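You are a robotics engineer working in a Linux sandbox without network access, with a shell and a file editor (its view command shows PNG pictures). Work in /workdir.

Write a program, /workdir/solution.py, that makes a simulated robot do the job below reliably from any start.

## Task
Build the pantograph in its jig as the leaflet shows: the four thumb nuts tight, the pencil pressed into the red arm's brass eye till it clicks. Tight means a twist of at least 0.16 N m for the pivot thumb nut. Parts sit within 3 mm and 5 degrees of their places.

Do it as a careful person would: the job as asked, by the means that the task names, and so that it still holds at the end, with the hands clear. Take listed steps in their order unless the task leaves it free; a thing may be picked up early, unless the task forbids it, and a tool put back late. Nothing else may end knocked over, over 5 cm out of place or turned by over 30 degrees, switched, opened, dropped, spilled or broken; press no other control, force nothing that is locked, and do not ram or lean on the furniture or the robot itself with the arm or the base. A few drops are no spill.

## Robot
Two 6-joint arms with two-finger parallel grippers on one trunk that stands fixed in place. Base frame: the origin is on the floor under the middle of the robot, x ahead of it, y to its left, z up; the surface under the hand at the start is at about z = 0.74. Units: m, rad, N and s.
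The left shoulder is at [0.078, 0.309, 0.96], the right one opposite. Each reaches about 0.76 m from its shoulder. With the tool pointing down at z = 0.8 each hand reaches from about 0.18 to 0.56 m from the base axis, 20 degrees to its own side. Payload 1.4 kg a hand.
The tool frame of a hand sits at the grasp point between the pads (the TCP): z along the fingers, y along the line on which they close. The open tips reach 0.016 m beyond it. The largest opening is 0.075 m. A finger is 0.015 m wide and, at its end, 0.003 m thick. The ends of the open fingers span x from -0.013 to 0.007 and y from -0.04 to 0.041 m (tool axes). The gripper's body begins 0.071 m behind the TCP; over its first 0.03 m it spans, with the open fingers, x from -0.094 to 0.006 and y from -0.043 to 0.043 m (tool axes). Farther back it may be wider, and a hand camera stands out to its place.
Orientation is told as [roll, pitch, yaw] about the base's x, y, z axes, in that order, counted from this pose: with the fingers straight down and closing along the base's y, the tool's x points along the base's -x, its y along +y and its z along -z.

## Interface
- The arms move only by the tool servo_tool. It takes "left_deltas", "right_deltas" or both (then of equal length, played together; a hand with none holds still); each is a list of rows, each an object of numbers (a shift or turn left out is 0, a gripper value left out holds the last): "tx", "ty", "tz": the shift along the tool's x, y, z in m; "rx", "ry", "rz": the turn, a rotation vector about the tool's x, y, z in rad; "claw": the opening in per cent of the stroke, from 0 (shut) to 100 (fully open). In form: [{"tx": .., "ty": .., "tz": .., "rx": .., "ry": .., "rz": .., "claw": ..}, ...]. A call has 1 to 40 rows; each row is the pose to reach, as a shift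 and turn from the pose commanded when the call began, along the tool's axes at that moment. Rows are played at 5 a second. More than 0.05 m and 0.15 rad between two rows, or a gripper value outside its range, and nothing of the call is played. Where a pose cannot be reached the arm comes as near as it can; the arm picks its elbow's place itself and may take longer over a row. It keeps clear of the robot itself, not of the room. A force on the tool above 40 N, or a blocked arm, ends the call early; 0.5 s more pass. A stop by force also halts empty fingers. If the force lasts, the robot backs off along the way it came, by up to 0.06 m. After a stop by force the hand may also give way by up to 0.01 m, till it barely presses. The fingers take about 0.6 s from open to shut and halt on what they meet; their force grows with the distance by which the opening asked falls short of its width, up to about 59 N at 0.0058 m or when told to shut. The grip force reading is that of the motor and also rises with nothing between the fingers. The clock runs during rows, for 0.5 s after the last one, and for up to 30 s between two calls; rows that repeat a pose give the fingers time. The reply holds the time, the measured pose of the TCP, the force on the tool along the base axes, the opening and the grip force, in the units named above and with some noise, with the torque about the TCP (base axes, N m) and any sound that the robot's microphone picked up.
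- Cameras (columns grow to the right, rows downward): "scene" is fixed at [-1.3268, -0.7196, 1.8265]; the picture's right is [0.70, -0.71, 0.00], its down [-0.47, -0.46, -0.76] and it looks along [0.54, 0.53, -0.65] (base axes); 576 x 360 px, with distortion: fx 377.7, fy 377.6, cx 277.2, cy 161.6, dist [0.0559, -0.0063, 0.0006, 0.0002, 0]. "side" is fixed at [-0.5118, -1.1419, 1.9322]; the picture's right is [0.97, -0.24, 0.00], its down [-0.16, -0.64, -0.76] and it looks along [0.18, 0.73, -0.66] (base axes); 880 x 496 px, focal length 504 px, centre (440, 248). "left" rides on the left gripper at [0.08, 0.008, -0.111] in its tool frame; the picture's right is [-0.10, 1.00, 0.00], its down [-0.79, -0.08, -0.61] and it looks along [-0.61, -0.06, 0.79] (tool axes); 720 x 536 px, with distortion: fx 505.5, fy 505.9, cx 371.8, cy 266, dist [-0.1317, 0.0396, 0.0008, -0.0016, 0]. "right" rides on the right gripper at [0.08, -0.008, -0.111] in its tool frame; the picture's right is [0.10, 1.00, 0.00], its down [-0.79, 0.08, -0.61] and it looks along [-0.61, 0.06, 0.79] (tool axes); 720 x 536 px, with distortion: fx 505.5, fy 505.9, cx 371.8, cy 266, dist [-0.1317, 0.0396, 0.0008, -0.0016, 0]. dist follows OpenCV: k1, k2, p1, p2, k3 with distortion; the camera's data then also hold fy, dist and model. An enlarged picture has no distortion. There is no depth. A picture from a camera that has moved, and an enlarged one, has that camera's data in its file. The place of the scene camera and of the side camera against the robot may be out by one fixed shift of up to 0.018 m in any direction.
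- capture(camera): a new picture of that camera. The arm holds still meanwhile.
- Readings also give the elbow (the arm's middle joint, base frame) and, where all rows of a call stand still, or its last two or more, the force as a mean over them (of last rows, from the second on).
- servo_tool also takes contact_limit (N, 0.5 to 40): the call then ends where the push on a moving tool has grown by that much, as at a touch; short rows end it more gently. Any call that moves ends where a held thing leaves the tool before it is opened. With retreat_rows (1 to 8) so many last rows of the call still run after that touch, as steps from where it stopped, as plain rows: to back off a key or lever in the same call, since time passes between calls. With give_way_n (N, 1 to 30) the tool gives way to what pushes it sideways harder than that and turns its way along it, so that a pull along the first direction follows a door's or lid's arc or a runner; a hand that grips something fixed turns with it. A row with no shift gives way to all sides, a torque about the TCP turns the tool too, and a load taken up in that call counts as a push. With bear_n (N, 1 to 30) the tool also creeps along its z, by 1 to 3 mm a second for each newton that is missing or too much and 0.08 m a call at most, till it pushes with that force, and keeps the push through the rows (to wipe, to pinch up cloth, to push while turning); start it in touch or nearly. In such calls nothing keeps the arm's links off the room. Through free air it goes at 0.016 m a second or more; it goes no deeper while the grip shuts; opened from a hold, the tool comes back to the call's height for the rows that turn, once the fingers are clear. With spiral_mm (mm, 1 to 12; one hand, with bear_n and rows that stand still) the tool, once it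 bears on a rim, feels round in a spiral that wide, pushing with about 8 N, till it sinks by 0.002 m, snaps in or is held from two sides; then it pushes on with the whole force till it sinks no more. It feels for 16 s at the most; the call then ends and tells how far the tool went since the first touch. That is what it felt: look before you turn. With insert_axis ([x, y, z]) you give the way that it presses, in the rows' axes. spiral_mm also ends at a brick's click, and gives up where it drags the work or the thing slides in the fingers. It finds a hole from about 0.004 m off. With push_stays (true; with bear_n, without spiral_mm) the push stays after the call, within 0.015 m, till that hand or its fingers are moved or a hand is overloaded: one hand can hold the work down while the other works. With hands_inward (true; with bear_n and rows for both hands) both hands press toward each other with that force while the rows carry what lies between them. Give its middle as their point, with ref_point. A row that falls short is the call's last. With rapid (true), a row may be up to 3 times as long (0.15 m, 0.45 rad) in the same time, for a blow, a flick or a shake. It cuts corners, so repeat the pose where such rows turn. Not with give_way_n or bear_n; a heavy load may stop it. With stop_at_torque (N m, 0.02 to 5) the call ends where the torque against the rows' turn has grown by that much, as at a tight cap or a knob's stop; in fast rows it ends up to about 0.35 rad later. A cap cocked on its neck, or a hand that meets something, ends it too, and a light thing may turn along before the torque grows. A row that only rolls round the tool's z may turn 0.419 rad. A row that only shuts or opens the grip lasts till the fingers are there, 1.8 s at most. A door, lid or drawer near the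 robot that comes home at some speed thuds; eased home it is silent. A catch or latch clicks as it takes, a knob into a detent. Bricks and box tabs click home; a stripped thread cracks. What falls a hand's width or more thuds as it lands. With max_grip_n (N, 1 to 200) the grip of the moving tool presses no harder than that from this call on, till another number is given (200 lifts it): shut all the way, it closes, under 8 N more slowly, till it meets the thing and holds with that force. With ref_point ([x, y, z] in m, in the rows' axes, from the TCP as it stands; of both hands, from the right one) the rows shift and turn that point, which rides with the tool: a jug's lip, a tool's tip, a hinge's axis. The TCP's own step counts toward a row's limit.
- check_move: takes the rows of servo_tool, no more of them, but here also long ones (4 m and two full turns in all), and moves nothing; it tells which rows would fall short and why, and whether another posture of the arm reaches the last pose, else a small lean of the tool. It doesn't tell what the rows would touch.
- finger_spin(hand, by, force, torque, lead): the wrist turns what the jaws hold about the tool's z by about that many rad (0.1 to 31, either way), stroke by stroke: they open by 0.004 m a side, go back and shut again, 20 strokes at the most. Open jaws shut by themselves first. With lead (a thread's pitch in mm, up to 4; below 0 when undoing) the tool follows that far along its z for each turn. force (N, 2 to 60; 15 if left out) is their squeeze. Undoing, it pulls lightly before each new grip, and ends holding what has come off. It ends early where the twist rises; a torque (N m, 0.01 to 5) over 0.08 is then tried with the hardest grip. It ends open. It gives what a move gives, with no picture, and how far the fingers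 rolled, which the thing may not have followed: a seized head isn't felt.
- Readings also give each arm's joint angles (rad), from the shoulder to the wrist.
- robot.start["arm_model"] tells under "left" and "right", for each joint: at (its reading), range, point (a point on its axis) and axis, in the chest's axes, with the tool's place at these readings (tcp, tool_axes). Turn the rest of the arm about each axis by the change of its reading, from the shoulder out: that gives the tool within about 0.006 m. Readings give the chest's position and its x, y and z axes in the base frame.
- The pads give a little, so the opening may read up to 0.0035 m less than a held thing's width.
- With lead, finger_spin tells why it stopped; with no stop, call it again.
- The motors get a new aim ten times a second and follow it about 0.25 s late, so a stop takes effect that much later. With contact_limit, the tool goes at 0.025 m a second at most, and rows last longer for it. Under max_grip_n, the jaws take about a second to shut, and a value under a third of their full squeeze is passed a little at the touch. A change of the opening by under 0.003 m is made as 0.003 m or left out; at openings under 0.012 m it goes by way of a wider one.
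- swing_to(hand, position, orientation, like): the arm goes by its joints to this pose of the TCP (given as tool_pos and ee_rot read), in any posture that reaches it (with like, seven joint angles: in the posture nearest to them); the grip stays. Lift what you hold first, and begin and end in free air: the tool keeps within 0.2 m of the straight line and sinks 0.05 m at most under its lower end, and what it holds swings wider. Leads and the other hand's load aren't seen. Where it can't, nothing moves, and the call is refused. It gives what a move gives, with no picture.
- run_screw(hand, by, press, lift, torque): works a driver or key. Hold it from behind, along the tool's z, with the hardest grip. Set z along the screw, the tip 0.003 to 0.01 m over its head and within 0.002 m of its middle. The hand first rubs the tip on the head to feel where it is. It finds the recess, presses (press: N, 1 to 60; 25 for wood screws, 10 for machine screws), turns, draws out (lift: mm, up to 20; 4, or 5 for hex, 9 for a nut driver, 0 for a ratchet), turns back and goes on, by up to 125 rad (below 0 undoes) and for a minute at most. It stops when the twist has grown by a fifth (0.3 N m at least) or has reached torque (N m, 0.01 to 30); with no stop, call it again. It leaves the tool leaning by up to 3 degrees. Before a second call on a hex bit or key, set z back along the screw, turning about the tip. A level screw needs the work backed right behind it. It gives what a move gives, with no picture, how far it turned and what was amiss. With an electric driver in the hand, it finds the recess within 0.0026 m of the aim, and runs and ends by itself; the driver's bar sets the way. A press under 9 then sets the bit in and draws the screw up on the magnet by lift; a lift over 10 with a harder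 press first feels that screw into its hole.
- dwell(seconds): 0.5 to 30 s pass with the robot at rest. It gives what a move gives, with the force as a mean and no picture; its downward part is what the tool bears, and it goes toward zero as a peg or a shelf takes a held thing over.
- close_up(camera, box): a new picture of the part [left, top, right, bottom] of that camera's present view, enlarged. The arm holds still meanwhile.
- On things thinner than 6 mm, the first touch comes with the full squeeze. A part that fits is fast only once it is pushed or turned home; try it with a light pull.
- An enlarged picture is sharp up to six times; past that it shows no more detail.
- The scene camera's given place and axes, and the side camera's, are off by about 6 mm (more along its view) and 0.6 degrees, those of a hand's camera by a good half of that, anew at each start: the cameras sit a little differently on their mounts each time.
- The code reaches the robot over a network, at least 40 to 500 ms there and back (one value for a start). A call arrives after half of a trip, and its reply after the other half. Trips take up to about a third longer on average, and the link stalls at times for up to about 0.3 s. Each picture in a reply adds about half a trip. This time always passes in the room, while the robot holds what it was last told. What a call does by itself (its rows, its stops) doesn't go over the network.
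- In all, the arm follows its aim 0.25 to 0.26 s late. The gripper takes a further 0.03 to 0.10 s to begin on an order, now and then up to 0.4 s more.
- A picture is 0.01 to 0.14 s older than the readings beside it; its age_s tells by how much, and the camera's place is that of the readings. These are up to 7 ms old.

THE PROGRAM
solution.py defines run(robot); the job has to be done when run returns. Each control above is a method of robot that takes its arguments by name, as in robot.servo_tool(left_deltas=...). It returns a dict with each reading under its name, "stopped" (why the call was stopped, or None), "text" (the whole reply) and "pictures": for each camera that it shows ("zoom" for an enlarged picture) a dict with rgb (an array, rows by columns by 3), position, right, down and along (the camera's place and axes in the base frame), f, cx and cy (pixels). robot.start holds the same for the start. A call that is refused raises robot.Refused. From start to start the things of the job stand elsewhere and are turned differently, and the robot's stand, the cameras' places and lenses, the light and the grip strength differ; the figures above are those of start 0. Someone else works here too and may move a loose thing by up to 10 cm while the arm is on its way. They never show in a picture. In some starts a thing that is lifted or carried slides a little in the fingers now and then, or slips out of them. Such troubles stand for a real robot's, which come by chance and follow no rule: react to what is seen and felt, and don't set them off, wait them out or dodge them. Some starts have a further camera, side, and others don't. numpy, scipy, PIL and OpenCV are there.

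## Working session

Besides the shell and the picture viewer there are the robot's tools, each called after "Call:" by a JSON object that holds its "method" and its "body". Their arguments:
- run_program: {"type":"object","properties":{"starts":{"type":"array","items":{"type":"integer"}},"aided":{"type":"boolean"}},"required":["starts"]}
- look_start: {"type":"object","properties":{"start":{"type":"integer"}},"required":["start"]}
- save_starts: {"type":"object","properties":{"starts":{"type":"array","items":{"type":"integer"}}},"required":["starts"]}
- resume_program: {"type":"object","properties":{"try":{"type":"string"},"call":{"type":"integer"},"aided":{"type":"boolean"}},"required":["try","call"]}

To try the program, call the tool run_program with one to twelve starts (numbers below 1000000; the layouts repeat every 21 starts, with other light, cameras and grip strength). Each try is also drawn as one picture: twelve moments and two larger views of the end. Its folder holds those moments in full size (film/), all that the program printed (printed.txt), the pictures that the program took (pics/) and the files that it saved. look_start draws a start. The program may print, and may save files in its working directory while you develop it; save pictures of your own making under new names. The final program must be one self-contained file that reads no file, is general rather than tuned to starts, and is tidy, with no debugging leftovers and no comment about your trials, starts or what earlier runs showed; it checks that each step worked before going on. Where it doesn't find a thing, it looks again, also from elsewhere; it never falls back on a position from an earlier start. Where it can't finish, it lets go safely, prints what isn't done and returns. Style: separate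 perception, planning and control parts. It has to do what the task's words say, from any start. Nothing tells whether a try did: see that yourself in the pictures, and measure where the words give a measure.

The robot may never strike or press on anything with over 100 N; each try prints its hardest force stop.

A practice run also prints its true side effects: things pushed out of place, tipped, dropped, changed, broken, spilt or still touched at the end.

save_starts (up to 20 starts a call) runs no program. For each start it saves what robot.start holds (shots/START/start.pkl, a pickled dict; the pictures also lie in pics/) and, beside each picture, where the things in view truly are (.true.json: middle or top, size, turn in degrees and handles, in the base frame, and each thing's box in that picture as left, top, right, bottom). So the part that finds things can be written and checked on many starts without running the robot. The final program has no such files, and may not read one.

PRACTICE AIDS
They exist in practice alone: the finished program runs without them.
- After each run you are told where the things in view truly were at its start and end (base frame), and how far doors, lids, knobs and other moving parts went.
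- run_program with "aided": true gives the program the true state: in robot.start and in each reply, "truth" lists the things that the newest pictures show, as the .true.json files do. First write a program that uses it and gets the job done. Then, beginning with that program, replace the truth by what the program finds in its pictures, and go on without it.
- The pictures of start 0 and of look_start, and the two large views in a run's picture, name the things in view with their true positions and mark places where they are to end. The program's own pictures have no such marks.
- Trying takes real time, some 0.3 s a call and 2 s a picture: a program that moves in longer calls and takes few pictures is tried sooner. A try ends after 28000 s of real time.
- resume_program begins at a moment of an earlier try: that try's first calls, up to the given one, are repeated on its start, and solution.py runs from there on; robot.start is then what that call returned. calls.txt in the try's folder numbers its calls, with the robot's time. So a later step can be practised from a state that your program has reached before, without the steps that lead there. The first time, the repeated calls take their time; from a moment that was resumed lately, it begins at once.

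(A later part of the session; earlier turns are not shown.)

```bash
cd /workdir && cat src/62_grasps.py src/64_planner.py src/60_terrain.py
```

```text
# ----------------------------------------------------------------------------
# Planning: how each part may be held
# ----------------------------------------------------------------------------

Grasp = namedtuple("Grasp", "tool point width round cost rough", defaults=[False])
TIP_OUTLINE = np.array([(7.3, 12.8), (-7, 15), (-31, -16), (7.5, -16)]) / 1000
WHEEL_DEPTH = 0.005
LEANS = np.radians([-42, -32, -20, -10, 0, 10, 20, 28, 35, 41, 46, 50, 54, 58, 62, 65, 68, 71])


def pad_point(lean, depth):
    """The middle of a leaning pad, at a given height over its lowest corner."""
    height = TIP_OUTLINE @ (np.sin(lean), np.cos(lean))
    height = height.max() - height - depth
    ends = [a + (b - a) * p / (p - q) for a, b, p, q in zip(TIP_OUTLINE, np.roll(TIP_OUTLINE, 1, 0), height, np.roll(height, 1))
            if p * q < 0]
    tip = TIP_OUTLINE[:2].mean(0)
    x, z = np.mean([tip + (end - tip) * min(1, 0.02 / norm(end - tip)) for end in ends], 0)
    return np.array([x, 0, z])


def grasps_at(point, width, depth, is_round, yaws=(0,), cost=0.0, lying=0):
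    """Grasps at a point of a part, for all leans. lying is 1 or -1 for the two ways along a part on its side."""
    point = np.array(point, float)
    found = []
    for yaw, lean in itertools.product(yaws, LEANS):
        R = tool_turn(yaw, lean + lying * np.pi / 2)
        found.append(Grasp(pose(point - R @ pad_point(lean, depth), R), point, width, is_round, cost))
    return found


def pad_tool(point, lean, yaw, depth):
    """The tool's pose with the middle of its pads at a point, and their lowest corner a given depth under it."""
    R = tool_turn(yaw, lean)
    return pose(point - R @ pad_point(lean, depth), R)


def pinches(points, tips):
    """For places of the TCP, how the pads would close on points; all is in the tool's axes.

    Tells the middle and the width of what they catch, and how far off they may be and still find it about as wide.
    """
    planes = ConvexHull(TIP_OUTLINE).equations
    outside = (points[:, ::2] @ planes[:, :2].T + planes[:, 2] - (tips[:, ::2] @ planes[:, :2].T)[:, None]).max(2)
    widest, *cores = (np.array([np.where(outside < edge, side * points[:, 1], -9).max(1) for side in (1, -1)])
                      for edge in (0.002, -0.002, -0.003, -0.004, -0.005))
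    leeway = sum((core > -9).all(0) & (widest - core < 0.003).all(0) for core in cores)
    return (widest[0] - widest[1]) / 2, widest.sum(0), leeway


@functools.cache
def grasps_of(kind):
    quarter = np.arange(6) * np.pi / 12
    if kind in POSTS:
        return (grasps_at(Z * 0.045, 0.006, 0.009, True, quarter, 0.6) + grasps_at(Z * 0.026, 0.018, 0.005, False)
                + sum((grasps_at(Z * 0.046, 0.006, 0.006, True, cost=2, lying=way)
                       + grasps_at(Z * 0.025, 0.018, 0.005, False, cost=0.2, lying=way)
                       + grasps_at(Z * 0.019, 0.018, 0.005, False, lying=way) for way in (-1, 1)), []))
    if kind == "anchor block":
        return (grasps_at(Z * 0.04, 0.006, 0.007, True, quarter, 1) + grasps_at(Z * 0.026, 0.032, 0.005, False)
                + sum((grasps_at(Z * 0.039, 0.006, 0.006, True, cost=2, lying=way)
                       + grasps_at(Z * 0.025, 0.032, 0.005, False, lying=way) for way in (-1, 1)), []))
    if kind == "thumb nut":
        return grasps_at(Z * WHEEL, NUT_WIDTH, WHEEL_DEPTH, True)
    if kind in BARS:
        # The camera should look steeply down on one hole, a little behind the fingers.
        offsets = {-0.028: 0, -0.04: 0.4, 0.02: 4} if kind == "link arm" else {0.03: 0, 0.042: 0.2, -0.098: 2.5, -0.035: 4}
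        return sum((grasps_at((way * x, 0, z), 0.018, depth, False, (np.arccos(way),), cost + shallow)
                    for way in (1, -1) for x, cost in offsets.items()
                    for z, depth, shallow in ((0.003, 0.006, 0), (0.004, 0.003, 1.5))), [])
    return (grasps_at(Z * 0.072, 0.008, 0.008, True)
            + sum((grasps_at(Z * 0.066, 0.008, 0.004, True, cost=0.5, lying=way)
                   + grasps_at(Z * 0.047, 0.016, 0.005, True, lying=way) for way in (-1, 1)), []))


@functools.cache
def symmetries_of(kind):
    """The turns about its own axis that leave a part as it is."""
    count = 1 if kind in BARS else 4 if kind in PEGS else 24
    return np.array([pose(R=rz(2 * np.pi * k / count)) for k in range(count)])


def nearest_alike(kind, T, other):
    """Of the poses in which a part looks as at T, the nearest to another."""
    alike = T @ symmetries_of(kind)
    return alike[np.einsum("nab,ab->n", alike[:, :3, :3], other[:3, :3]).argmax()]

# ----------------------------------------------------------------------------
# Planning: which hand takes a part, how, and by which way
# ----------------------------------------------------------------------------

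Move = namedtuple("Move", "cost strain arm grasp goal final")
Strokes = namedtuple("Strokes", "cost arm lean first last")
Press = namedtuple("Press", "cost arm tool tip")
Drag = namedtuple("Drag", "press tools")
HOVER = 0.045
CRUISE = TABLE + 0.095
FINGER_ROOM = 0.012
NUT_OPENING = NUT_WIDTH + 0.02
PRESS_DEPTH = 0.001
AWKWARD = 9


def cheapest(options):
    return min((option for option in options if np.isfinite(option.cost)), key=lambda option: option.cost, default=None)


def posture_cost(arm, tools):
    """How awkward tool poses are for an arm: more where it has had trouble, and infinite out of its reach."""
    q = arm.calibration.motors(tools)
    room = joint_room(q)
    lean = np.arccos(np.clip(-tools[:, 2, 2], -1, 1))
    cost = 0.8 * lean ** 2 + 0.15 * q[:, 5] ** 2 + 2 * np.clip(1 - room / 0.12, 0, 1) + np.clip(1.2 - q[:, 2], 0, 1) ** 2 * 2
    cost[room <= 0] = np.inf
    for T in arm.troubles:
        alike = np.einsum("nab,ab->n", tools[:, :3, :3], T[:3, :3]) > 1 + 2 * np.cos(0.3)
        cost += 2 * (alike & (np.linalg.norm(tools[:, :3, 3] - T[:3, 3], axis=1) < 0.06))
    rearmost = (tools[:, 0, :3] @ HAND_OUTLINE.T).min(1) + tools[:, 0, 3] - arm.chain.shoulder[0]
    for k in np.flatnonzero((room > 0) & (rearmost < 0.18)):
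        gap = arm.chain.body_room(q[k])
        cost[k] += np.interp(gap, (0.012, 0.035), (3, 0)) if gap > 0.012 else np.inf
    return cost


def hand_costs(arm, terrain, tools, opening):
    costs = posture_cost(arm, tools)
    reached = np.isfinite(costs)
    if reached.any():
        costs[reached] += terrain.crowding(tools[reached], opening)
    return costs


def sight_cost(tool):
    """The camera measures an upright post in the fingers well only from its side, which it sees as the hand leans."""
    return np.interp(-tool[2, 0], (-0.4, -0.15, 0, 0.35), (10, 4, 1.5, 0))


def holding_costs(arm, terrain, kind, poses):
    """The cost of each grasp on a part at each pose, at its best symmetry, and that symmetry."""
    grasps, symmetries = grasps_of(kind), symmetries_of(kind)
    tools = np.array(poses)[:, None, None] @ symmetries @ np.array([grasp.tool for grasp in grasps])[:, None]
    costs = np.full(tools.shape[:3], np.inf)
    fit = (abs(tools[..., 2, 1]) < 0.2) & (tools[..., 2, 2] < -0.3)
    raised = tools[fit].copy()
    raised[:, 2, 3] += HOVER
    costs[fit] = posture_cost(arm, tools[fit]) + 0.3 * posture_cost(arm, raised)
    widths = np.array([grasp.width for grasp in grasps])[:, None]
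    for width in np.unique(widths):
        chosen = np.isfinite(costs) & (widths == width)
        if chosen.any():
            costs[chosen] += terrain.crowding(tools[chosen], width + FINGER_ROOM)
    return costs.min(2), costs.argmin(2)


def relay_poses(scene, terrain, kind, attitude=None):
    """Places on the jig, or on the arms that lie in it, where a part can be put down to be taken anew."""
    shape, poses = SHAPES[kind], []
    if kind in BARS:
        turns, spots = [rz(np.pi + a) for a in np.radians([-40, -20, 0, 12, 24, 36])], (0.07, 0.107, 0.14)
        spots = itertools.product(spots, np.arange(-0.12, 0.121, 0.015))
    else:
        if attitude is None and kind in POSTS + ("pencil",):
            attitude = ry(np.pi / 2)
        turns = [np.eye(3)] if attitude is None else [rz(a) @ attitude for a in np.arange(12) * np.pi / 6]
        spots = itertools.product((0.025, 0.107, 0.19), (-0.15, -0.075, 0, 0.075, 0.15))
    for (x, y), R in itertools.product(spots, turns):
        T = scene.jig @ pose(np.array([x, y, 0]) - R @ shape.middle * (1, 1, 0), R)
        points = apply(T, shape.skin)
        points[:, 2] -= points[:, 2].min()
        rise = -terrain.over(points * (1, 1, 0))
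        floor = rise[:, 3].max()
        bearing = points[rise[:, 0] > floor - 0.0015]
        if kind in BARS:
            along = (bearing - apply(T, shape.middle)) @ T[:3, 0]
            steady = len(along) and min(along.max(), -along.min()) > 0.035 and floor < TABLE + SHOULDER + ARM_THICKNESS + 0.002
        else:
            sockets = np.linalg.norm(points[:, None, :2] - apply(scene.jig, list(SEAT.values()))[:, :2], axis=2)
            steady = len(bearing) == len(points) and sockets.min() > 0.025 and floor < scene.jig[2, 3] + 0.002
        if steady:
            poses.append(shifted(T, Z * (floor - apply(T, shape.corners)[:, 2].min())))
    return poses


def plan_move(scene, arms, thing, goal):
    """The first move of the cheapest way to bring a thing to its goal, with up to two relays, or None.

    The pencil is better put in by the right hand, as the left one can then hold the frame down.
    """
    terrain, kind = Terrain(scene, thing), thing.kind.removesuffix(" in stand")
    grasps, symmetries = grasps_of(kind), symmetries_of(kind)
    base = np.array([2 + grasp.cost for grasp in grasps])
    for relays in (False, True):
        poses = [terrain.rested(thing.shape, thing.pose), goal] + (relay_poses(scene, terrain, kind) if relays else [])
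        costs, turns = map(np.array, zip(*(holding_costs(arm, terrain, kind, poses) for arm in arms)))
        if kind in POSTS:
            costs[:, 1] += [sight_cost(goal @ grasp.tool) for grasp in grasps]
        if kind == "pencil":
            costs[:, 1] += [[4 * (arm.name == "left")] for arm in arms]
        left = np.where(np.arange(len(poses)) == 1, 0, np.inf)
        for _ in range(2):
            onward = (costs + left[:, None]).min(1)
            left = np.minimum(left, (costs + onward[:, None] + base + 1).min((0, 2)))
            left[0] = np.inf
        total = costs[:, :1] + costs + left[:, None] + base
        a, p, g = np.unravel_index(total.argmin(), total.shape)
        if total[a, p, g] < (np.inf if relays else 8):
            first, second = symmetries[turns[a, 0, g]], symmetries[turns[a, p, g]]
            grasp = grasps[g]._replace(tool=first @ grasps[g].tool, point=apply(first, grasps[g].point))
            return Move(total[a, p, g], costs[a, 0, g], arms[a], grasp, poses[p] @ second @ inv(first), p == 1)
        if np.isinf(costs[:, 0]).all():
            break
    return None


def plan_set_down(scene, arm):
    """Where the held thing is best put down just as it is held, or None."""
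    terrain = Terrain(scene, arm.held)
    poses = relay_poses(scene, terrain, arm.held.kind, arm.load[:3, :3])
    costs = hand_costs(arm, terrain, np.array(poses) @ inv(arm.hold), arm.grasp.width + FINGER_ROOM) if poses else [np.inf]
    return poses[np.argmin(costs)] if np.isfinite(min(costs)) else None


def plan_pinch(scene, arms, thing):
    """A rough pinch of any part of a thing that is hard to grasp, to bring it onto the jig, or None."""
    terrain, options = Terrain(scene, thing), []
    start = terrain.rested(thing.shape, thing.pose)
    for arm, yaw, lean, spin in itertools.product(arms, np.linspace(-0.9, 0.9, 13), np.radians([20, 35, *range(44, 72, 3)]),
                                                  (0, -0.4, 0.4, -0.75, 0.75)):
        R = tool_turn(heading(thing.middle - arm.chain.shoulder) + yaw, lean) @ rz(spin)
        points = apply(start, thing.shape.fine_skin) @ R
        tips = np.unique(np.round(points * (1, 0, 1) / 0.002), axis=0) * 0.002 + (0, points[:, 1].mean(), -0.011)
        tools = np.tile(pose(R=R), (len(tips), 1, 1))
        tools[:, :3, 3] = tips @ R.T
        reached = joint_room(arm.calibration.motors(tools)) > 0
        if not reached.any():
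            continue
        tips, tools = tips[reached], tools[reached]
        tips[:, 1], widths, leeway = pinches(points, tips)
        tools[:, :3, 3] = tips @ R.T
        widths = np.ceil(widths / 0.004) * 0.004
        for width in np.unique(widths[(leeway > 0) & (widths < STROKE - FINGER_ROOM)]):
            chosen = (leeway > 0) & (widths == width)
            costs = hand_costs(arm, terrain, tools[chosen], width + FINGER_ROOM) + 6 / leeway[chosen] + 3 * abs(spin) + 20 * width
            tool = inv(start) @ tools[chosen][costs.argmin()]
            grasp = Grasp(tool, apply(tool, Z * 0.011), width, False, 0, True)
            options.append(Move(AWKWARD + costs.min(), costs.min(), arm, grasp, None, False))
    return cheapest(options)


def plan_touch(arms, terrain, thing):
    """How the ends of the shut fingers are best laid on top of a thing at the edge of the reach, or None."""
    points = apply(thing.pose, thing.shape.fine_skin)
    top = points[points[:, 2] > points[:, 2].max() - 0.001].mean(0)
    ends = np.array([point for point in hand_points(0)[0] if point[2] > 0.008])
    options = []
    for arm, yaw, lean, spin in itertools.product(arms, (0, -0.15, 0.15), np.radians(np.arange(30, 81, 2)), (0, -1.57, 1.57)):
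        outward = heading(top - arm.chain.shoulder)
        R = tool_turn(outward + yaw, lean) @ rz(spin)
        tip = np.average(ends, 0, np.exp(-ends @ R[2] / 0.0015))
        past = np.array([0.005, 0.002, 0, -0.002, -0.004])
        tools = np.array([pose(top + level(outward) * distance - R @ tip, R) for distance in past])
        costs = hand_costs(arm, terrain, tools, 0) - 500 * past
        options.append(Press(costs.min(), arm, tools[costs.argmin()], tip))
    return cheapest(options)


def plan_drag(scene, arms, thing):
    """How a thing that is too far away to be grasped is drawn nearer by the fingertips, or None."""
    terrain = Terrain(scene, thing)
    press = plan_touch(arms, terrain, thing)
    if press is None:
        return None
    shoulder, points, ways = press.arm.chain.shoulder, apply(thing.pose, thing.shape.skin), []
    floor = terrain.over(points * (1, 1, 0))[:, 0].max()
    for direction in heading(shoulder - thing.middle) + np.radians(np.arange(-85, 86, 5)):
        tools = [press.tool]
        for length in np.arange(0.01, 0.165, 0.01):
            shift = level(direction) * length
            turn = wrap(heading(thing.middle + shift - shoulder) - heading(thing.middle - shoulder))
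            tools = tools + [shifted(turned(press.tool, Z * turn, thing.middle), shift)]
            if (terrain.over((points + shift) * (1, 1, 0))[:, 1].min() < floor - 0.004
                    or np.isinf(hand_costs(press.arm, terrain, tools[-1][None], 0)[0])):
                break
            ways.append((shifted(thing.pose, shift), length, tools))
    if not ways:
        return None
    ends, lengths, routes = zip(*ways)
    holding = holding_costs(press.arm, terrain, thing.kind.removesuffix(" in stand"), ends)[0].min(1)
    distance = np.linalg.norm(np.array(ends)[:, :2, 3] - shoulder[:2], axis=1)
    return Drag(press, routes[np.argmin(np.minimum(holding + 20 * np.array(lengths), 30 * distance + 2 * np.array(lengths)))])


def can_hold(arm, terrain, T):
    """Whether the hand has room and reach to hold its load at T, give or take a little."""
    return np.isfinite(hand_costs(arm, terrain, (shifted(T, Z * 0.003) @ inv(arm.hold))[None], arm.opening)[0])


def plan_press(scene, arms, point):
    """How the shut fingertips are best set on a point, or None."""
    terrain, options = Terrain(scene), []
    for arm in arms:
        tools = np.array([pad_tool(point + Z * 0.004, lean, heading(point - arm.chain.shoulder) + yaw, PRESS_DEPTH)
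                          for yaw in np.linspace(-1.2, 1.2, 9) for lean in LEANS[3:13]])
        costs = hand_costs(arm, terrain, tools, 0) + arm.parked
        tool = shifted(tools[costs.argmin()], -Z * 0.004)
        options.append(Press(costs.min(), arm, tool, apply(inv(tool), point)))
    return cheapest(options)


def plan_strokes(scene, arms, nut, middle):
    """The arm, the lean and the yaws between which a nut on its stud is best turned, or None."""
    terrain, yaws, options = Terrain(scene, nut), np.arange(2.6, -2.6, -0.05), []
    for arm, lean in itertools.product(arms, LEANS[LEANS > -0.2]):
        tools = np.array([pad_tool(middle, lean, yaw, WHEEL_DEPTH) for yaw in yaws])
        costs = hand_costs(arm, terrain, tools, NUT_OPENING)
        for count in (4, 6, 8, 10, 13, 16, 20, 25, 30, 36, 44, 52, 60):
            windows = np.lib.stride_tricks.sliding_window_view(costs, count + 1)
            totals = 0.5 * (windows.max(1) + windows.mean(1)) + 90 / count
            best = totals.argmin()
            options.append(Strokes(totals[best], arm, lean, yaws[best], yaws[best + count]))
    return cheapest(options)


def transit(arm, terrain, goal, opening):
    """A route to the goal's joint angles on which the hand and its load pass over everything."""
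    points = np.vstack(hand_points(opening) + ((apply(arm.hold, arm.held.shape.skin),) if arm.held else ()))
    speed = arm.chain.jacobian((arm.q + goal) / 2) @ (goal - arm.q)
    count = int(max(norm(speed[:3]) / 0.03, norm(speed[3:]) / 0.1, abs(goal - arm.q).max() / 0.12)) + 1
    route = np.linspace(arm.q, goal, count + 1)
    tools = np.array([arm.calibration.tool(q, 0) for q in route])
    room = np.array([terrain.over(apply(T, points))[:, -1].min() for T in tools])
    if count > 1:
        lowest = np.array([apply(T, points)[:, 2].min() for T in tools])
        under_way = np.linalg.norm(tools[:, None, :2, 3] - tools[[0, -1], :2, 3], axis=2).min(1) > 0.05
        lift = np.clip(np.maximum(0.025 - room, (CRUISE - lowest) * under_way), 0, 0.3)
        lift = np.max(lift[:, None] - 0.015 * abs(np.arange(count + 1) - np.arange(count + 1)[:, None]), 0)
        route = [q if rise <= 0 else np.clip(arm.motors(shifted(T, Z * rise)), *JOINT_RANGE.T)
                 for q, T, rise in zip(route, tools, lift)]
    return list(route) + [goal]


def view_pose(arm, terrain, point, distance, yaws=None, steepness=(0, 1)):
    """Joint angles from which the hand's camera looks down on a point, or None.

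    It stays farther off where it has to, or where the sine of its line of sight would leave the range of steepness.
    """
    mount = arm.calibration.mount
    sight = unit(mount[:3, :3] @ (0, -0.2, 1))
    yaws = heading(point - arm.chain.shoulder) + np.linspace(-1.2, 1.2, 9) if yaws is None else yaws
    turns = [tool_turn(yaw, lean) for yaw in yaws for lean in np.linspace(-0.3, 1, 14)]
    steps = (0, 0.04, 0.08, 0.12, 0.16, 0.2)
    tools = np.array([pose(point - R @ (mount[:3, 3] + sight * (distance + farther)), R) for farther in steps for R in turns])
    fall = -tools[:, 2, :3] @ sight
    costs = 40 * np.repeat(steps, len(turns)) - 1.5 * fall + 40 * abs(fall - np.clip(fall, *steepness))
    if terrain:
        costs += hand_costs(arm, terrain, tools, STROKE)
    else:
        costs += np.where(tools[:, 2, 3] > TABLE + 0.16, posture_cost(arm, tools), np.inf)
    return arm.calibration.motors(tools[costs.argmin()]) if np.isfinite(costs.min()) else None

# ----------------------------------------------------------------------------
# Planning: the room that the hand has over the table
# ----------------------------------------------------------------------------

MARGINS = (0.001, 0.003, 0.006, 0.012, 0.02)


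FINGER_SKINS = [skin(solid, spacing) for solid, spacing in zip(FINGER_SOLIDS[1], (0.004, 0.009))]
BODY_SKIN = np.vstack([skin(PALM, 0.013), skin(WRIST, 0.025), skin(CAMERA_BODY, 0.009)])


def hand_points(opening):
    """Points on the fingertips, and on the rest of the hand."""
    tips, roots = (np.vstack([(points + Y * opening / 2) * (1, side, 1) for side in (-1, 1)]) for points in FINGER_SKINS)
    return tips, np.vstack([roots, BODY_SKIN])


class Terrain:
    """The height of all that stands on the table, also widened by each of the margins."""
    CELL = 0.002
    ORIGIN = np.array([-0.35, -0.75])
    SIZE = (500, 850)

    def __init__(self, scene, without=None):
        self.to_jig = inv(scene.jig)
        self.height = np.full(self.SIZE, TABLE, np.float32)
        self.height[:, int((WORK_AREA[1, 1] - self.ORIGIN[1]) / self.CELL):] = TABLE + CLUTTER_HEIGHT
        paper = cv2.resize(scene.paper().astype(np.uint8), self.SIZE[::-1], interpolation=cv2.INTER_NEAREST)
        self.height = np.maximum(self.height, TABLE + np.minimum(cv2.distanceTransform(paper, cv2.DIST_L2, 3) * 0.006, 0.3))
        for solid in scene.fixtures() + [s for thing in scene.things if thing is not without for s in thing.solids]:
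            outline = cv2.convexHull((self.cells(solid.corners)[:, ::-1] * 8).round().astype(np.int32))
            mask = cv2.fillConvexPoly(np.zeros(self.SIZE, np.uint8), outline, 1, shift=3) > 0
            self.height[mask] = np.maximum(self.height[mask], solid.corners[:, 2].max())
        self.widened = np.stack([cv2.dilate(self.height, cv2.getStructuringElement(
            cv2.MORPH_ELLIPSE, (2 * int(margin / self.CELL) + 1,) * 2)).ravel() for margin in MARGINS], 1)

    def cells(self, points):
        return (points @ self.to_jig[:2, :3].T + self.to_jig[:2, 3] - self.ORIGIN) / self.CELL

    def over(self, points):
        """How high points are over the terrain, for each margin."""
        cells = np.clip(self.cells(points) + 0.5, 0, np.subtract(self.SIZE, 1)).astype(int)
        return points[..., 2:] - self.widened[cells[..., 0] * self.SIZE[1] + cells[..., 1]]

    def rested(self, shape, T):
        """T, raised out of what it lies on."""
        points = apply(T, shape.skin)
        sunk = -self.over(points[points[:, 2] < points[:, 2].min() + 0.002])[:, 0]
        return shifted(T, Z * sunk[sunk < 0.006].max(initial=0))

    def crowding(self, tools, opening):
        """The cost of the hand's nearness to things at many poses; infinite where it would touch."""
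        tips, body = hand_points(opening)
        costs = []
        for batch in np.array_split(tools, len(tools) // 200 + 1):
            tip_room, body_room = (self.over(np.einsum("nab,pb->npa", batch[:, :3, :3], points) + batch[:, None, :3, 3]).min(1)
                                   for points in (tips, body))
            costs.append((tip_room[:, :4] < (0.0005, 0.001, 0.0015, 0.002)) @ (1e6, 1.5, 0.6, 0.2)
                         + (body_room[:, 1:] < (0.002, 0.005, 0.008, 0.012)) @ (1e6, 2.0, 0.6, 0.2))
        costs = np.concatenate(costs)
        return np.where(costs < 1e5, costs, np.inf)
```

```bash
cd /workdir && cat dev/h.py dev/ed.py dev/build.py && cat /tmp/fb.py
```

```text
import sys; sys.path.insert(0,'/workdir/dev')
sys.dont_write_bytecode=True
import panto
from panto import *
import traceback
exec(open('/workdir/dev/dbg.py').read())
class Spy:
    def __init__(s,robot,n=0):
        s.r=robot; s.n=n; s.npic=0; s.start=robot.start; s.Refused=robot.Refused; s.log=[]; s.clock=0; s.truth=robot.start.get('truth')
    def __getattr__(s,name):
        if name.startswith('__'): raise AttributeError(name)
        f=getattr(s.r,name)
        def call(**kw):
            r=f(**kw); s.n+=1; s.npic+=name in('capture','close_up')
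            s.clock=r.get('clock',s.clock); s.truth=r.get('truth',s.truth)
            s.log.append((s.n,name,kw,{k:v for k,v in r.items() if k!='pictures'}))
            return r
        return call
def checkpoint(w,label):
    spy=w.arms[0].robot
    for a in w.arms: a.robot=None
    pickle.dump((spy.n,w),open(f'ck_{label}.pkl','wb'))
    for a in w.arms: a.robot=spy
    print(f'[ck {label} call {spy.n} t={spy.clock:.0f}]')
def restore(robot,path):
    n,w=pickle.load(open(path,'rb'))
    spy=Spy(robot,n)
    for a in w.arms: a.robot=spy; a.__dict__.setdefault('clicked',False); a.__dict__.setdefault('in_step',True)
    return spy,w
def savelog(spy): pickle.dump(spy.log,open('log.pkl','wb'))
def mm(v): return np.round(np.array(v)*1000,1)
def describe(T):
    return f'{mm(T[:3,3])} yaw {np.degrees(heading(T[:3,0])):.0f} tilt {np.degrees(np.arccos(np.clip(T[2,2],-1,1))):.1f}'
def tooldesc(T):
    return f'{mm(T[:3,3])} lean {np.degrees(np.arccos(np.clip(-T[2,2],-1,1))):.0f} yaw {np.degrees(heading(T[:3,1]))-90:.0f}'
def seat_pose(S,name): return S.jig@pose(SEAT[name]-Z*JIG_THICKNESS)
def near_truth(spy,kind,p):
    ts=[t for t in (spy.truth or []) if kind in t['name']]
    return min(ts,key=lambda t:norm(np.array(t['centre'])-p)) if ts else None
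def tr(spy,kind,p):
    t=near_truth(spy,kind,p)
    return t and (t['centre'],t['yaw'],t['tilt'],t['foot_top_z'])
def extra(r):
    return ' | '.join(l for l in r['text'].split('\n') if not any(l.startswith(k) for k in('left_','right_','chest','clock','right joints','left joints','stops so far')))
def choose(w,kind,goal):
    ms=[(plan_move(w.scene,w.arms,t,goal),t) for t in w.scene.loose(kind)]
    ms=[x for x in ms if x[0]]
    return min(ms,key=lambda x:x[0].cost)
def say(step,t,m):
    print(step.name,m.arm.name,'final' if m.final else 'RELAY',round(m.cost,1),m.grasp.width,tooldesc(t.pose@m.grasp.tool),'->',tooldesc(m.goal@m.grasp.tool))
def heldpic(arm):
    tp=tool_picture(arm,arm.last_picture); return draw(tp,[(shown(tp,arm.held.shape,arm.hold),(0,0,255))])
def seenpic(w,arm,t):
    p=w.scene.view(arm,arm.last_picture); return draw(p,[(shown(p,t.shape,t.pose),(0,0,255))])
def small(ims,n,name,k=0.5): montage([cv2.resize(i,None,fx=k,fy=k,interpolation=cv2.INTER_AREA) for i in ims],n,name)
def get(w,step,ims):
    for k in range(3):
        try: return get1(w,step,ims)
        except Trouble as e:
            print('TROUBLE',e)
            for a in w.arms:
                if not a.parked: a.move(shifted(a.pose,Z*0.04))
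def get1(w,step,ims):
    goal=w.scene.jig@step.place
    while True:
        m,t=choose(w,step.kind,goal); w.inspect(m.arm,t,t.pose@m.grasp.tool)
        m,t=choose(w,step.kind,goal); say(step,t,m); arm=m.arm
        ex=w.examine
        def spyex(arm,t):
            try: ex(arm,t)
            finally: ims.append(seenpic(w,arm,t)); print(' seen',describe(t.pose))
        w.examine=spyex
        try: w.pick(t,m)
        finally: del w.examine
        fit=w.carry(arm,m.goal,0.04); ims.append(heldpic(arm))
        print(' held',arm.opening,round(fit.support,2),fit.count,mm(to_twist(arm.hold@m.grasp.tool)))
        if m.final: return m,t
        w.lay_down(arm,m.goal); w.let_go(arm)
def trace(w,spy):
    """Prints what the skills do."""
    import functools
    def wrapm(cls,name,after):
        f=getattr(cls,name)
        if hasattr(f,'orig'): f=f.orig
        def g(self,*a,**k):
            r=f(self,*a,**k); after(self,r,*a); return r
        g.orig=f; setattr(cls,name,g)
    def pre(): return f'[{spy.n} {spy.clock:.0f}s]'
    wrapm(Worker,'check_hold',lambda s,fit,arm:print(pre(),'  hold',round(fit.support,2),fit.count,mm(to_twist(arm.hold@arm.grasp.tool)),arm.opening))
    def worked(arm,r,stages,point,*a):
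        T=arm.load; print(pre(),'  work',mm(apply(inv(w.scene.jig),apply(T,point))),'tilt',round(np.degrees(np.arccos(np.clip(T[2,2],-1,1))),1),spy.log[-1][3][arm.name+'_contact_force'],extra(spy.log[-1][3]))
    wrapm(Arm,'work',worked)
    def ran(arm,r,*a):
        kw=spy.log[-1][2]; rep=spy.log[-1][3]
        if kw.get('max_grip_n')==TURNING_GRIP: print(pre(),'  stroke',arm.twist,arm.opening,rep[arm.name+'_contact_force'],extra(rep))
        elif extra(rep): print(pre(),'  note',extra(rep))
    wrapm(Arm,'run',ran)
def short(T): return f'{np.round(T[:3,3]*1000).astype(int)} L{np.degrees(np.arccos(np.clip(-T[2,2],-1,1))):.0f} y{np.degrees(wrap(heading(T[:3,1])-np.pi/2)):.0f}'
def watch(job,spy,pics=True):
    """Logs what the job does, saves checkpoints and overlay pictures."""
    def pre(): return f'[{spy.n} {spy.clock:.0f}s]'
    def wrapm(cls,name,before=None,after=None):
        f=getattr(cls,name); f=getattr(f,'orig',f)
        def g(self,*a,**k):
            if before: before(self,*a)
            r=f(self,*a,**k)
            if after: after(self,r,*a)
            return r
        g.orig=f; setattr(cls,name,g)
    def wrapf(name,after):
        f=getattr(panto,name); f=getattr(f,'orig',f)
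        def g(*a,**k):
            r=f(*a,**k); after(r,*a); return r
        g.orig=f; setattr(panto,name,g)
    os.makedirs('o',exist_ok=True)
    def save(tag,im): cv2.imwrite(f'o/{spy.n:04d}_{tag}.jpg',im)
    def ck(self,step):
        sb=self.setbacks; self.setbacks=None
        checkpoint(self,f'{spy.n}'); self.setbacks=sb
        print(pre(),'STEP',step.name,flush=True); savelog(spy)
    wrapm(Job,'perform',ck)
    wrapm(Job,'regroup',lambda s,step:print(pre(),'REGROUP',[(a.name,a.held and a.held.kind,a.opening) for a in s.arms if not a.parked]))
    wrapm(Worker,'prepare',None,lambda s,r:print(pre(),'prepared',describe(s.scene.jig),[(t.kind[:8],round(t.score,2),*np.round(t.middle[:2]*100).astype(int).tolist()) for t in s.scene.things]))
    wrapm(Worker,'survey',lambda s,*a:print(pre(),'survey'))
    wrapm(Worker,'seek',lambda s,k,p,e:print(pre(),'seek',mm(p)))
    wrapm(Worker,'inspect',None,lambda s,r,arm,t,*a:None if t in r else print(pre(),' inspect: not seen',t.kind,mm(t.middle),t in s.scene.things))
    wrapm(Worker,'pick',lambda s,t,m:print(pre(),' pick',t.kind,round(t.score,2),m.arm.name,'final' if m.final else 'RELAY',round(m.cost,1),m.grasp.width,'rough'*m.grasp.rough,short(t.pose@m.grasp.tool),'->',m.goal is not None and short(m.goal@m.grasp.tool),'lying'*int(t.pose[2,2]<0.9)))
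    wrapm(Worker,'press',lambda s,p,*a:print(pre(),' press',mm(apply(inv(s.scene.jig),p))))
    wrapm(Worker,'drag',lambda s,t,p:print(pre(),' drag',t.kind,round(t.score,2),p.press.arm.name,short(p.tools[0]),'->',short(p.tools[-1]),'lying'*int(t.pose[2,2]<0.9)))
    wrapm(Worker,'lean_on',None,lambda s,r,p,*a:print(pre(),'  leaning',p.arm.name,mm(apply(inv(s.scene.jig),apply(p.arm.pose,p.tip))),spy.log[-1][3][p.arm.name+'_contact_force']))
    wrapm(Scene,'locate_hand',None,lambda s,r,arm,pic:None if r else print(pre(),'  nofix'))
    def measured(s,fit,pic,mat,t):
        if fit is None: print(pre(),'  measure hidden'); save('meas',draw(pic,[(shown(pic,t.shape,t.pose),(0,0,255))])); return
        print(pre(),'  measure',t.kind,round(fit.support,2),fit.count,mm(fit.pose[:3,3]-t.pose[:3,3]),describe(fit.pose))
        save('meas',draw(pic,[(shown(pic,t.shape,fit.pose),(0,0,255))]))
    wrapm(Scene,'measure',None,measured)
    def seated(s,fit,pic,t,T):
        print(pre(),'  seated',t.kind,round(fit.support,2),fit.count,mm(apply(fit.pose,t.shape.middle)-apply(T,t.shape.middle)))
        save('seat',draw(pic,[(shown(pic,t.shape,fit.pose),(0,0,255))]))
    wrapm(Scene,'measure_seated',None,seated)
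    def occupied(s,peg,arm,pics,probe):
        print(pre(),'  occupant',peg and describe(inv(s.jig)@peg.pose))
        if peg: save('occ',draw(pics[-1],[(shown(pics[-1],peg.shape,peg.pose),(0,0,255))]))
    wrapm(Scene,'occupant',None,occupied)
    def held(fit,arm,data):
        d=to_twist(fit.pose@arm.grasp.tool)
        print(pre(),'  hold',round(fit.support,2),fit.count,mm(d[:3]),np.round(np.degrees(d[3:]),1),arm.opening)
        tp=tool_picture(arm,data); save('hold',draw(tp,[(shown(tp,arm.held.shape,fit.pose),(0,0,255))]))
    wrapf('locate_held',held)
    def worked(arm,r,stages,point,*a):
        T=arm.load; print(pre(),'  work',mm(apply(inv(job.scene.jig),apply(T,point))),'tilt',round(np.degrees(np.arccos(np.clip(T[2,2],-1,1))),1),spy.log[-1][3][arm.name+'_contact_force'],extra(spy.log[-1][3]))
    wrapm(Arm,'work',None,worked)
    strokes=[]
    def ran(arm,r,*a):
        rep=spy.log[-1][3]
        if extra(rep): print(pre(),'  note',extra(rep)[:200])
    wrapm(Arm,'run',None,ran)
    wrapf('plan_strokes',lambda p,*a:(strokes.clear(),print(pre(),' strokes',p and (p.arm.name,np.round(np.degrees(p[2:]))))))
    tw=getattr(Fitter.twist,'orig',Fitter.twist)
    def twist(arm,stroke,pad):
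        n=len(spy.log); r=tw(arm,stroke,pad); rep=spy.log[n][3]
        strokes.append(f"{rep[arm.name+'_ft_torque'][2]:.2f}"+(f'!{np.linalg.norm(stroke-arm.q,axis=1).argmin()}/{len(stroke)}' if r else ''))
        if r and extra(rep).count('|'): print(pre(),'  note',extra(rep)[:250])
        return r
    twist.orig=tw; Fitter.twist=staticmethod(twist)
    tg=getattr(Fitter.tighten,'orig',Fitter.tighten)
    def tighten(s,*a):
        try: return tg(s,*a)
        finally: print(pre(),'  twists',' '.join(strokes))
    tighten.orig=tg; Fitter.tighten=tighten
def dump_cases(job,spy):
    """Saves the state at each perception call, to be run again offline."""
    import zlib
    os.makedirs('cases',exist_ok=True)
    def put(tag,pic,**kw):
        saved=[(a.robot,a.last_picture) for a in job.arms]; sb=job.setbacks; job.setbacks=None
        for a in job.arms: a.robot=a.last_picture=None
        d=dict(kw,job=job,n=spy.n,npic=spy.npic,tag=tag,pose=pic and pic.pose,hidden=pic and pic.hidden)
        open(f'cases/{spy.n:04d}_{tag}.z','wb').write(zlib.compress(pickle.dumps(d),1))
        for a,(r,l) in zip(job.arms,saved): a.robot,a.last_picture=r,l
        job.setbacks=sb
    def hook(cls,name,f):
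        g=getattr(cls,name)
        def h(*a,**k): f(*a,**k); return g(*a,**k)
        h.orig=getattr(g,'orig',g); setattr(cls,name,h)
    hook(Scene,'search',lambda s,arm,pic,kinds,*a,**k:put('search',pic,arm=arm,kinds=tuple(kinds),caller=sys._getframe(2).f_code.co_name))
    hook(Scene,'measure',lambda s,pic,mat,t:put('measure',pic,thing=t,T=t.pose))
    hook(Scene,'measure_seated',lambda s,pic,t,T,*a,**k:put('seated',pic,thing=t,T=T))
    hook(panto,'locate_held',lambda arm,data:put('held',None,arm=arm))
def case(run,n,tag=''):
    import zlib,types
    f=n if isinstance(n,str) else glob.glob(f'/workdir/runs/{run}/cases/{n:04d}_{tag}*.z')[0]
    c=types.SimpleNamespace(**pickle.loads(zlib.decompress(open(f,'rb').read())))
    c.run=run; c.data=load_pic(pic_files(run)[c.npic-1]); c.scene=c.job.scene
    if c.pose is not None: c.pic=Picture(c.data,c.pose); c.pic.hidden=c.hidden
    return c
def pic_files(run): return sorted((f for f in glob.glob(f'/workdir/runs/{run}/pics/*.png') if not os.path.basename(f).startswith('000_')),key=lambda f:int(os.path.basename(f).split('_')[0]))
def load_pic(f):
    d=json.load(open(f[:-4]+'.json')); d['rgb']=cv2.imread(f)[...,::-1].copy(); return d
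def play(robot,path=None,until=None,most=None):
    if most: panto.MOST_FAILURES=most
    if path:
        spy,job=restore(robot,path); job.setbacks=(Trouble,robot.Refused)
    else:
        spy=Spy(robot); job=Job(spy)
    watch(job,spy); dump_cases(job,spy)
    if until:
        ns=Job.next_step
        Job.next_step=lambda s:None if until in s.done else ns(s)
    try:
        job.build(); job.withdraw()
    except Exception:
        traceback.print_exc(file=sys.stdout)
    savelog(spy)
    out=sys.stdout
    print(' '*6000+'RESULT',f'{spy.clock:.0f}s',dict(job.failures),'undone',[s.name for g in LEAFLET for s in g if s.name not in job.done])
def sub(path, old, new):
    path='/workdir/src/'+path; s=open(path).read()
    assert s.count(old)==1, (path, s.count(old), old)
    open(path,'w').write(s.replace(old,new))
def cut(path, first, last, new):
    """Replaces from the text first up to (not including) the text last; None is the end."""
    path='/workdir/src/'+path; s=open(path).read()
    assert s.count(first)==1, (path, s.count(first), first)
    a=s.index(first); b=len(s) if last is None else s.index(last,a+1)
    open(path,'w').write(s[:a]+new+s[b:])
import glob
parts=[open(f).read().strip('\n') for f in sorted(glob.glob('/workdir/src/*.py'))]
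open('/workdir/dev/panto.py','w').write('\n\n\n'.join(parts)+'\n')
exec(open('/workdir/dev/h.py').read())
run=sys.argv[1]
gb,rb=panto.guess_bar,panto.refine_bar
def guess(picture,stuff,pixels,half,top):
    r=gb(picture,stuff,pixels,half,top); print('   guess',half,len(pixels),r and (mm(r[0][:3,3]),round(r[1],2))); return r
def ref(*a):
    r=rb(*a); print('     fit',round(r.support,2),r.count,describe(r.pose)); return r
panto.guess_bar=guess; panto.refine_bar=ref
for f in sorted(glob.glob(f'/workdir/runs/{run}/cases/*_search.z'))[:int(sys.argv[2])]:
    c=case(run,f); S=c.scene
    if c.arm.name!='left': continue
    print(c.n,c.arm.name,mm(c.pic.eye))
    r=S.detect(c.arm,c.pic,S.materials(c.arm,c.pic),BARS); print([(x.kind,round(x.score,2)) for x in r])
```

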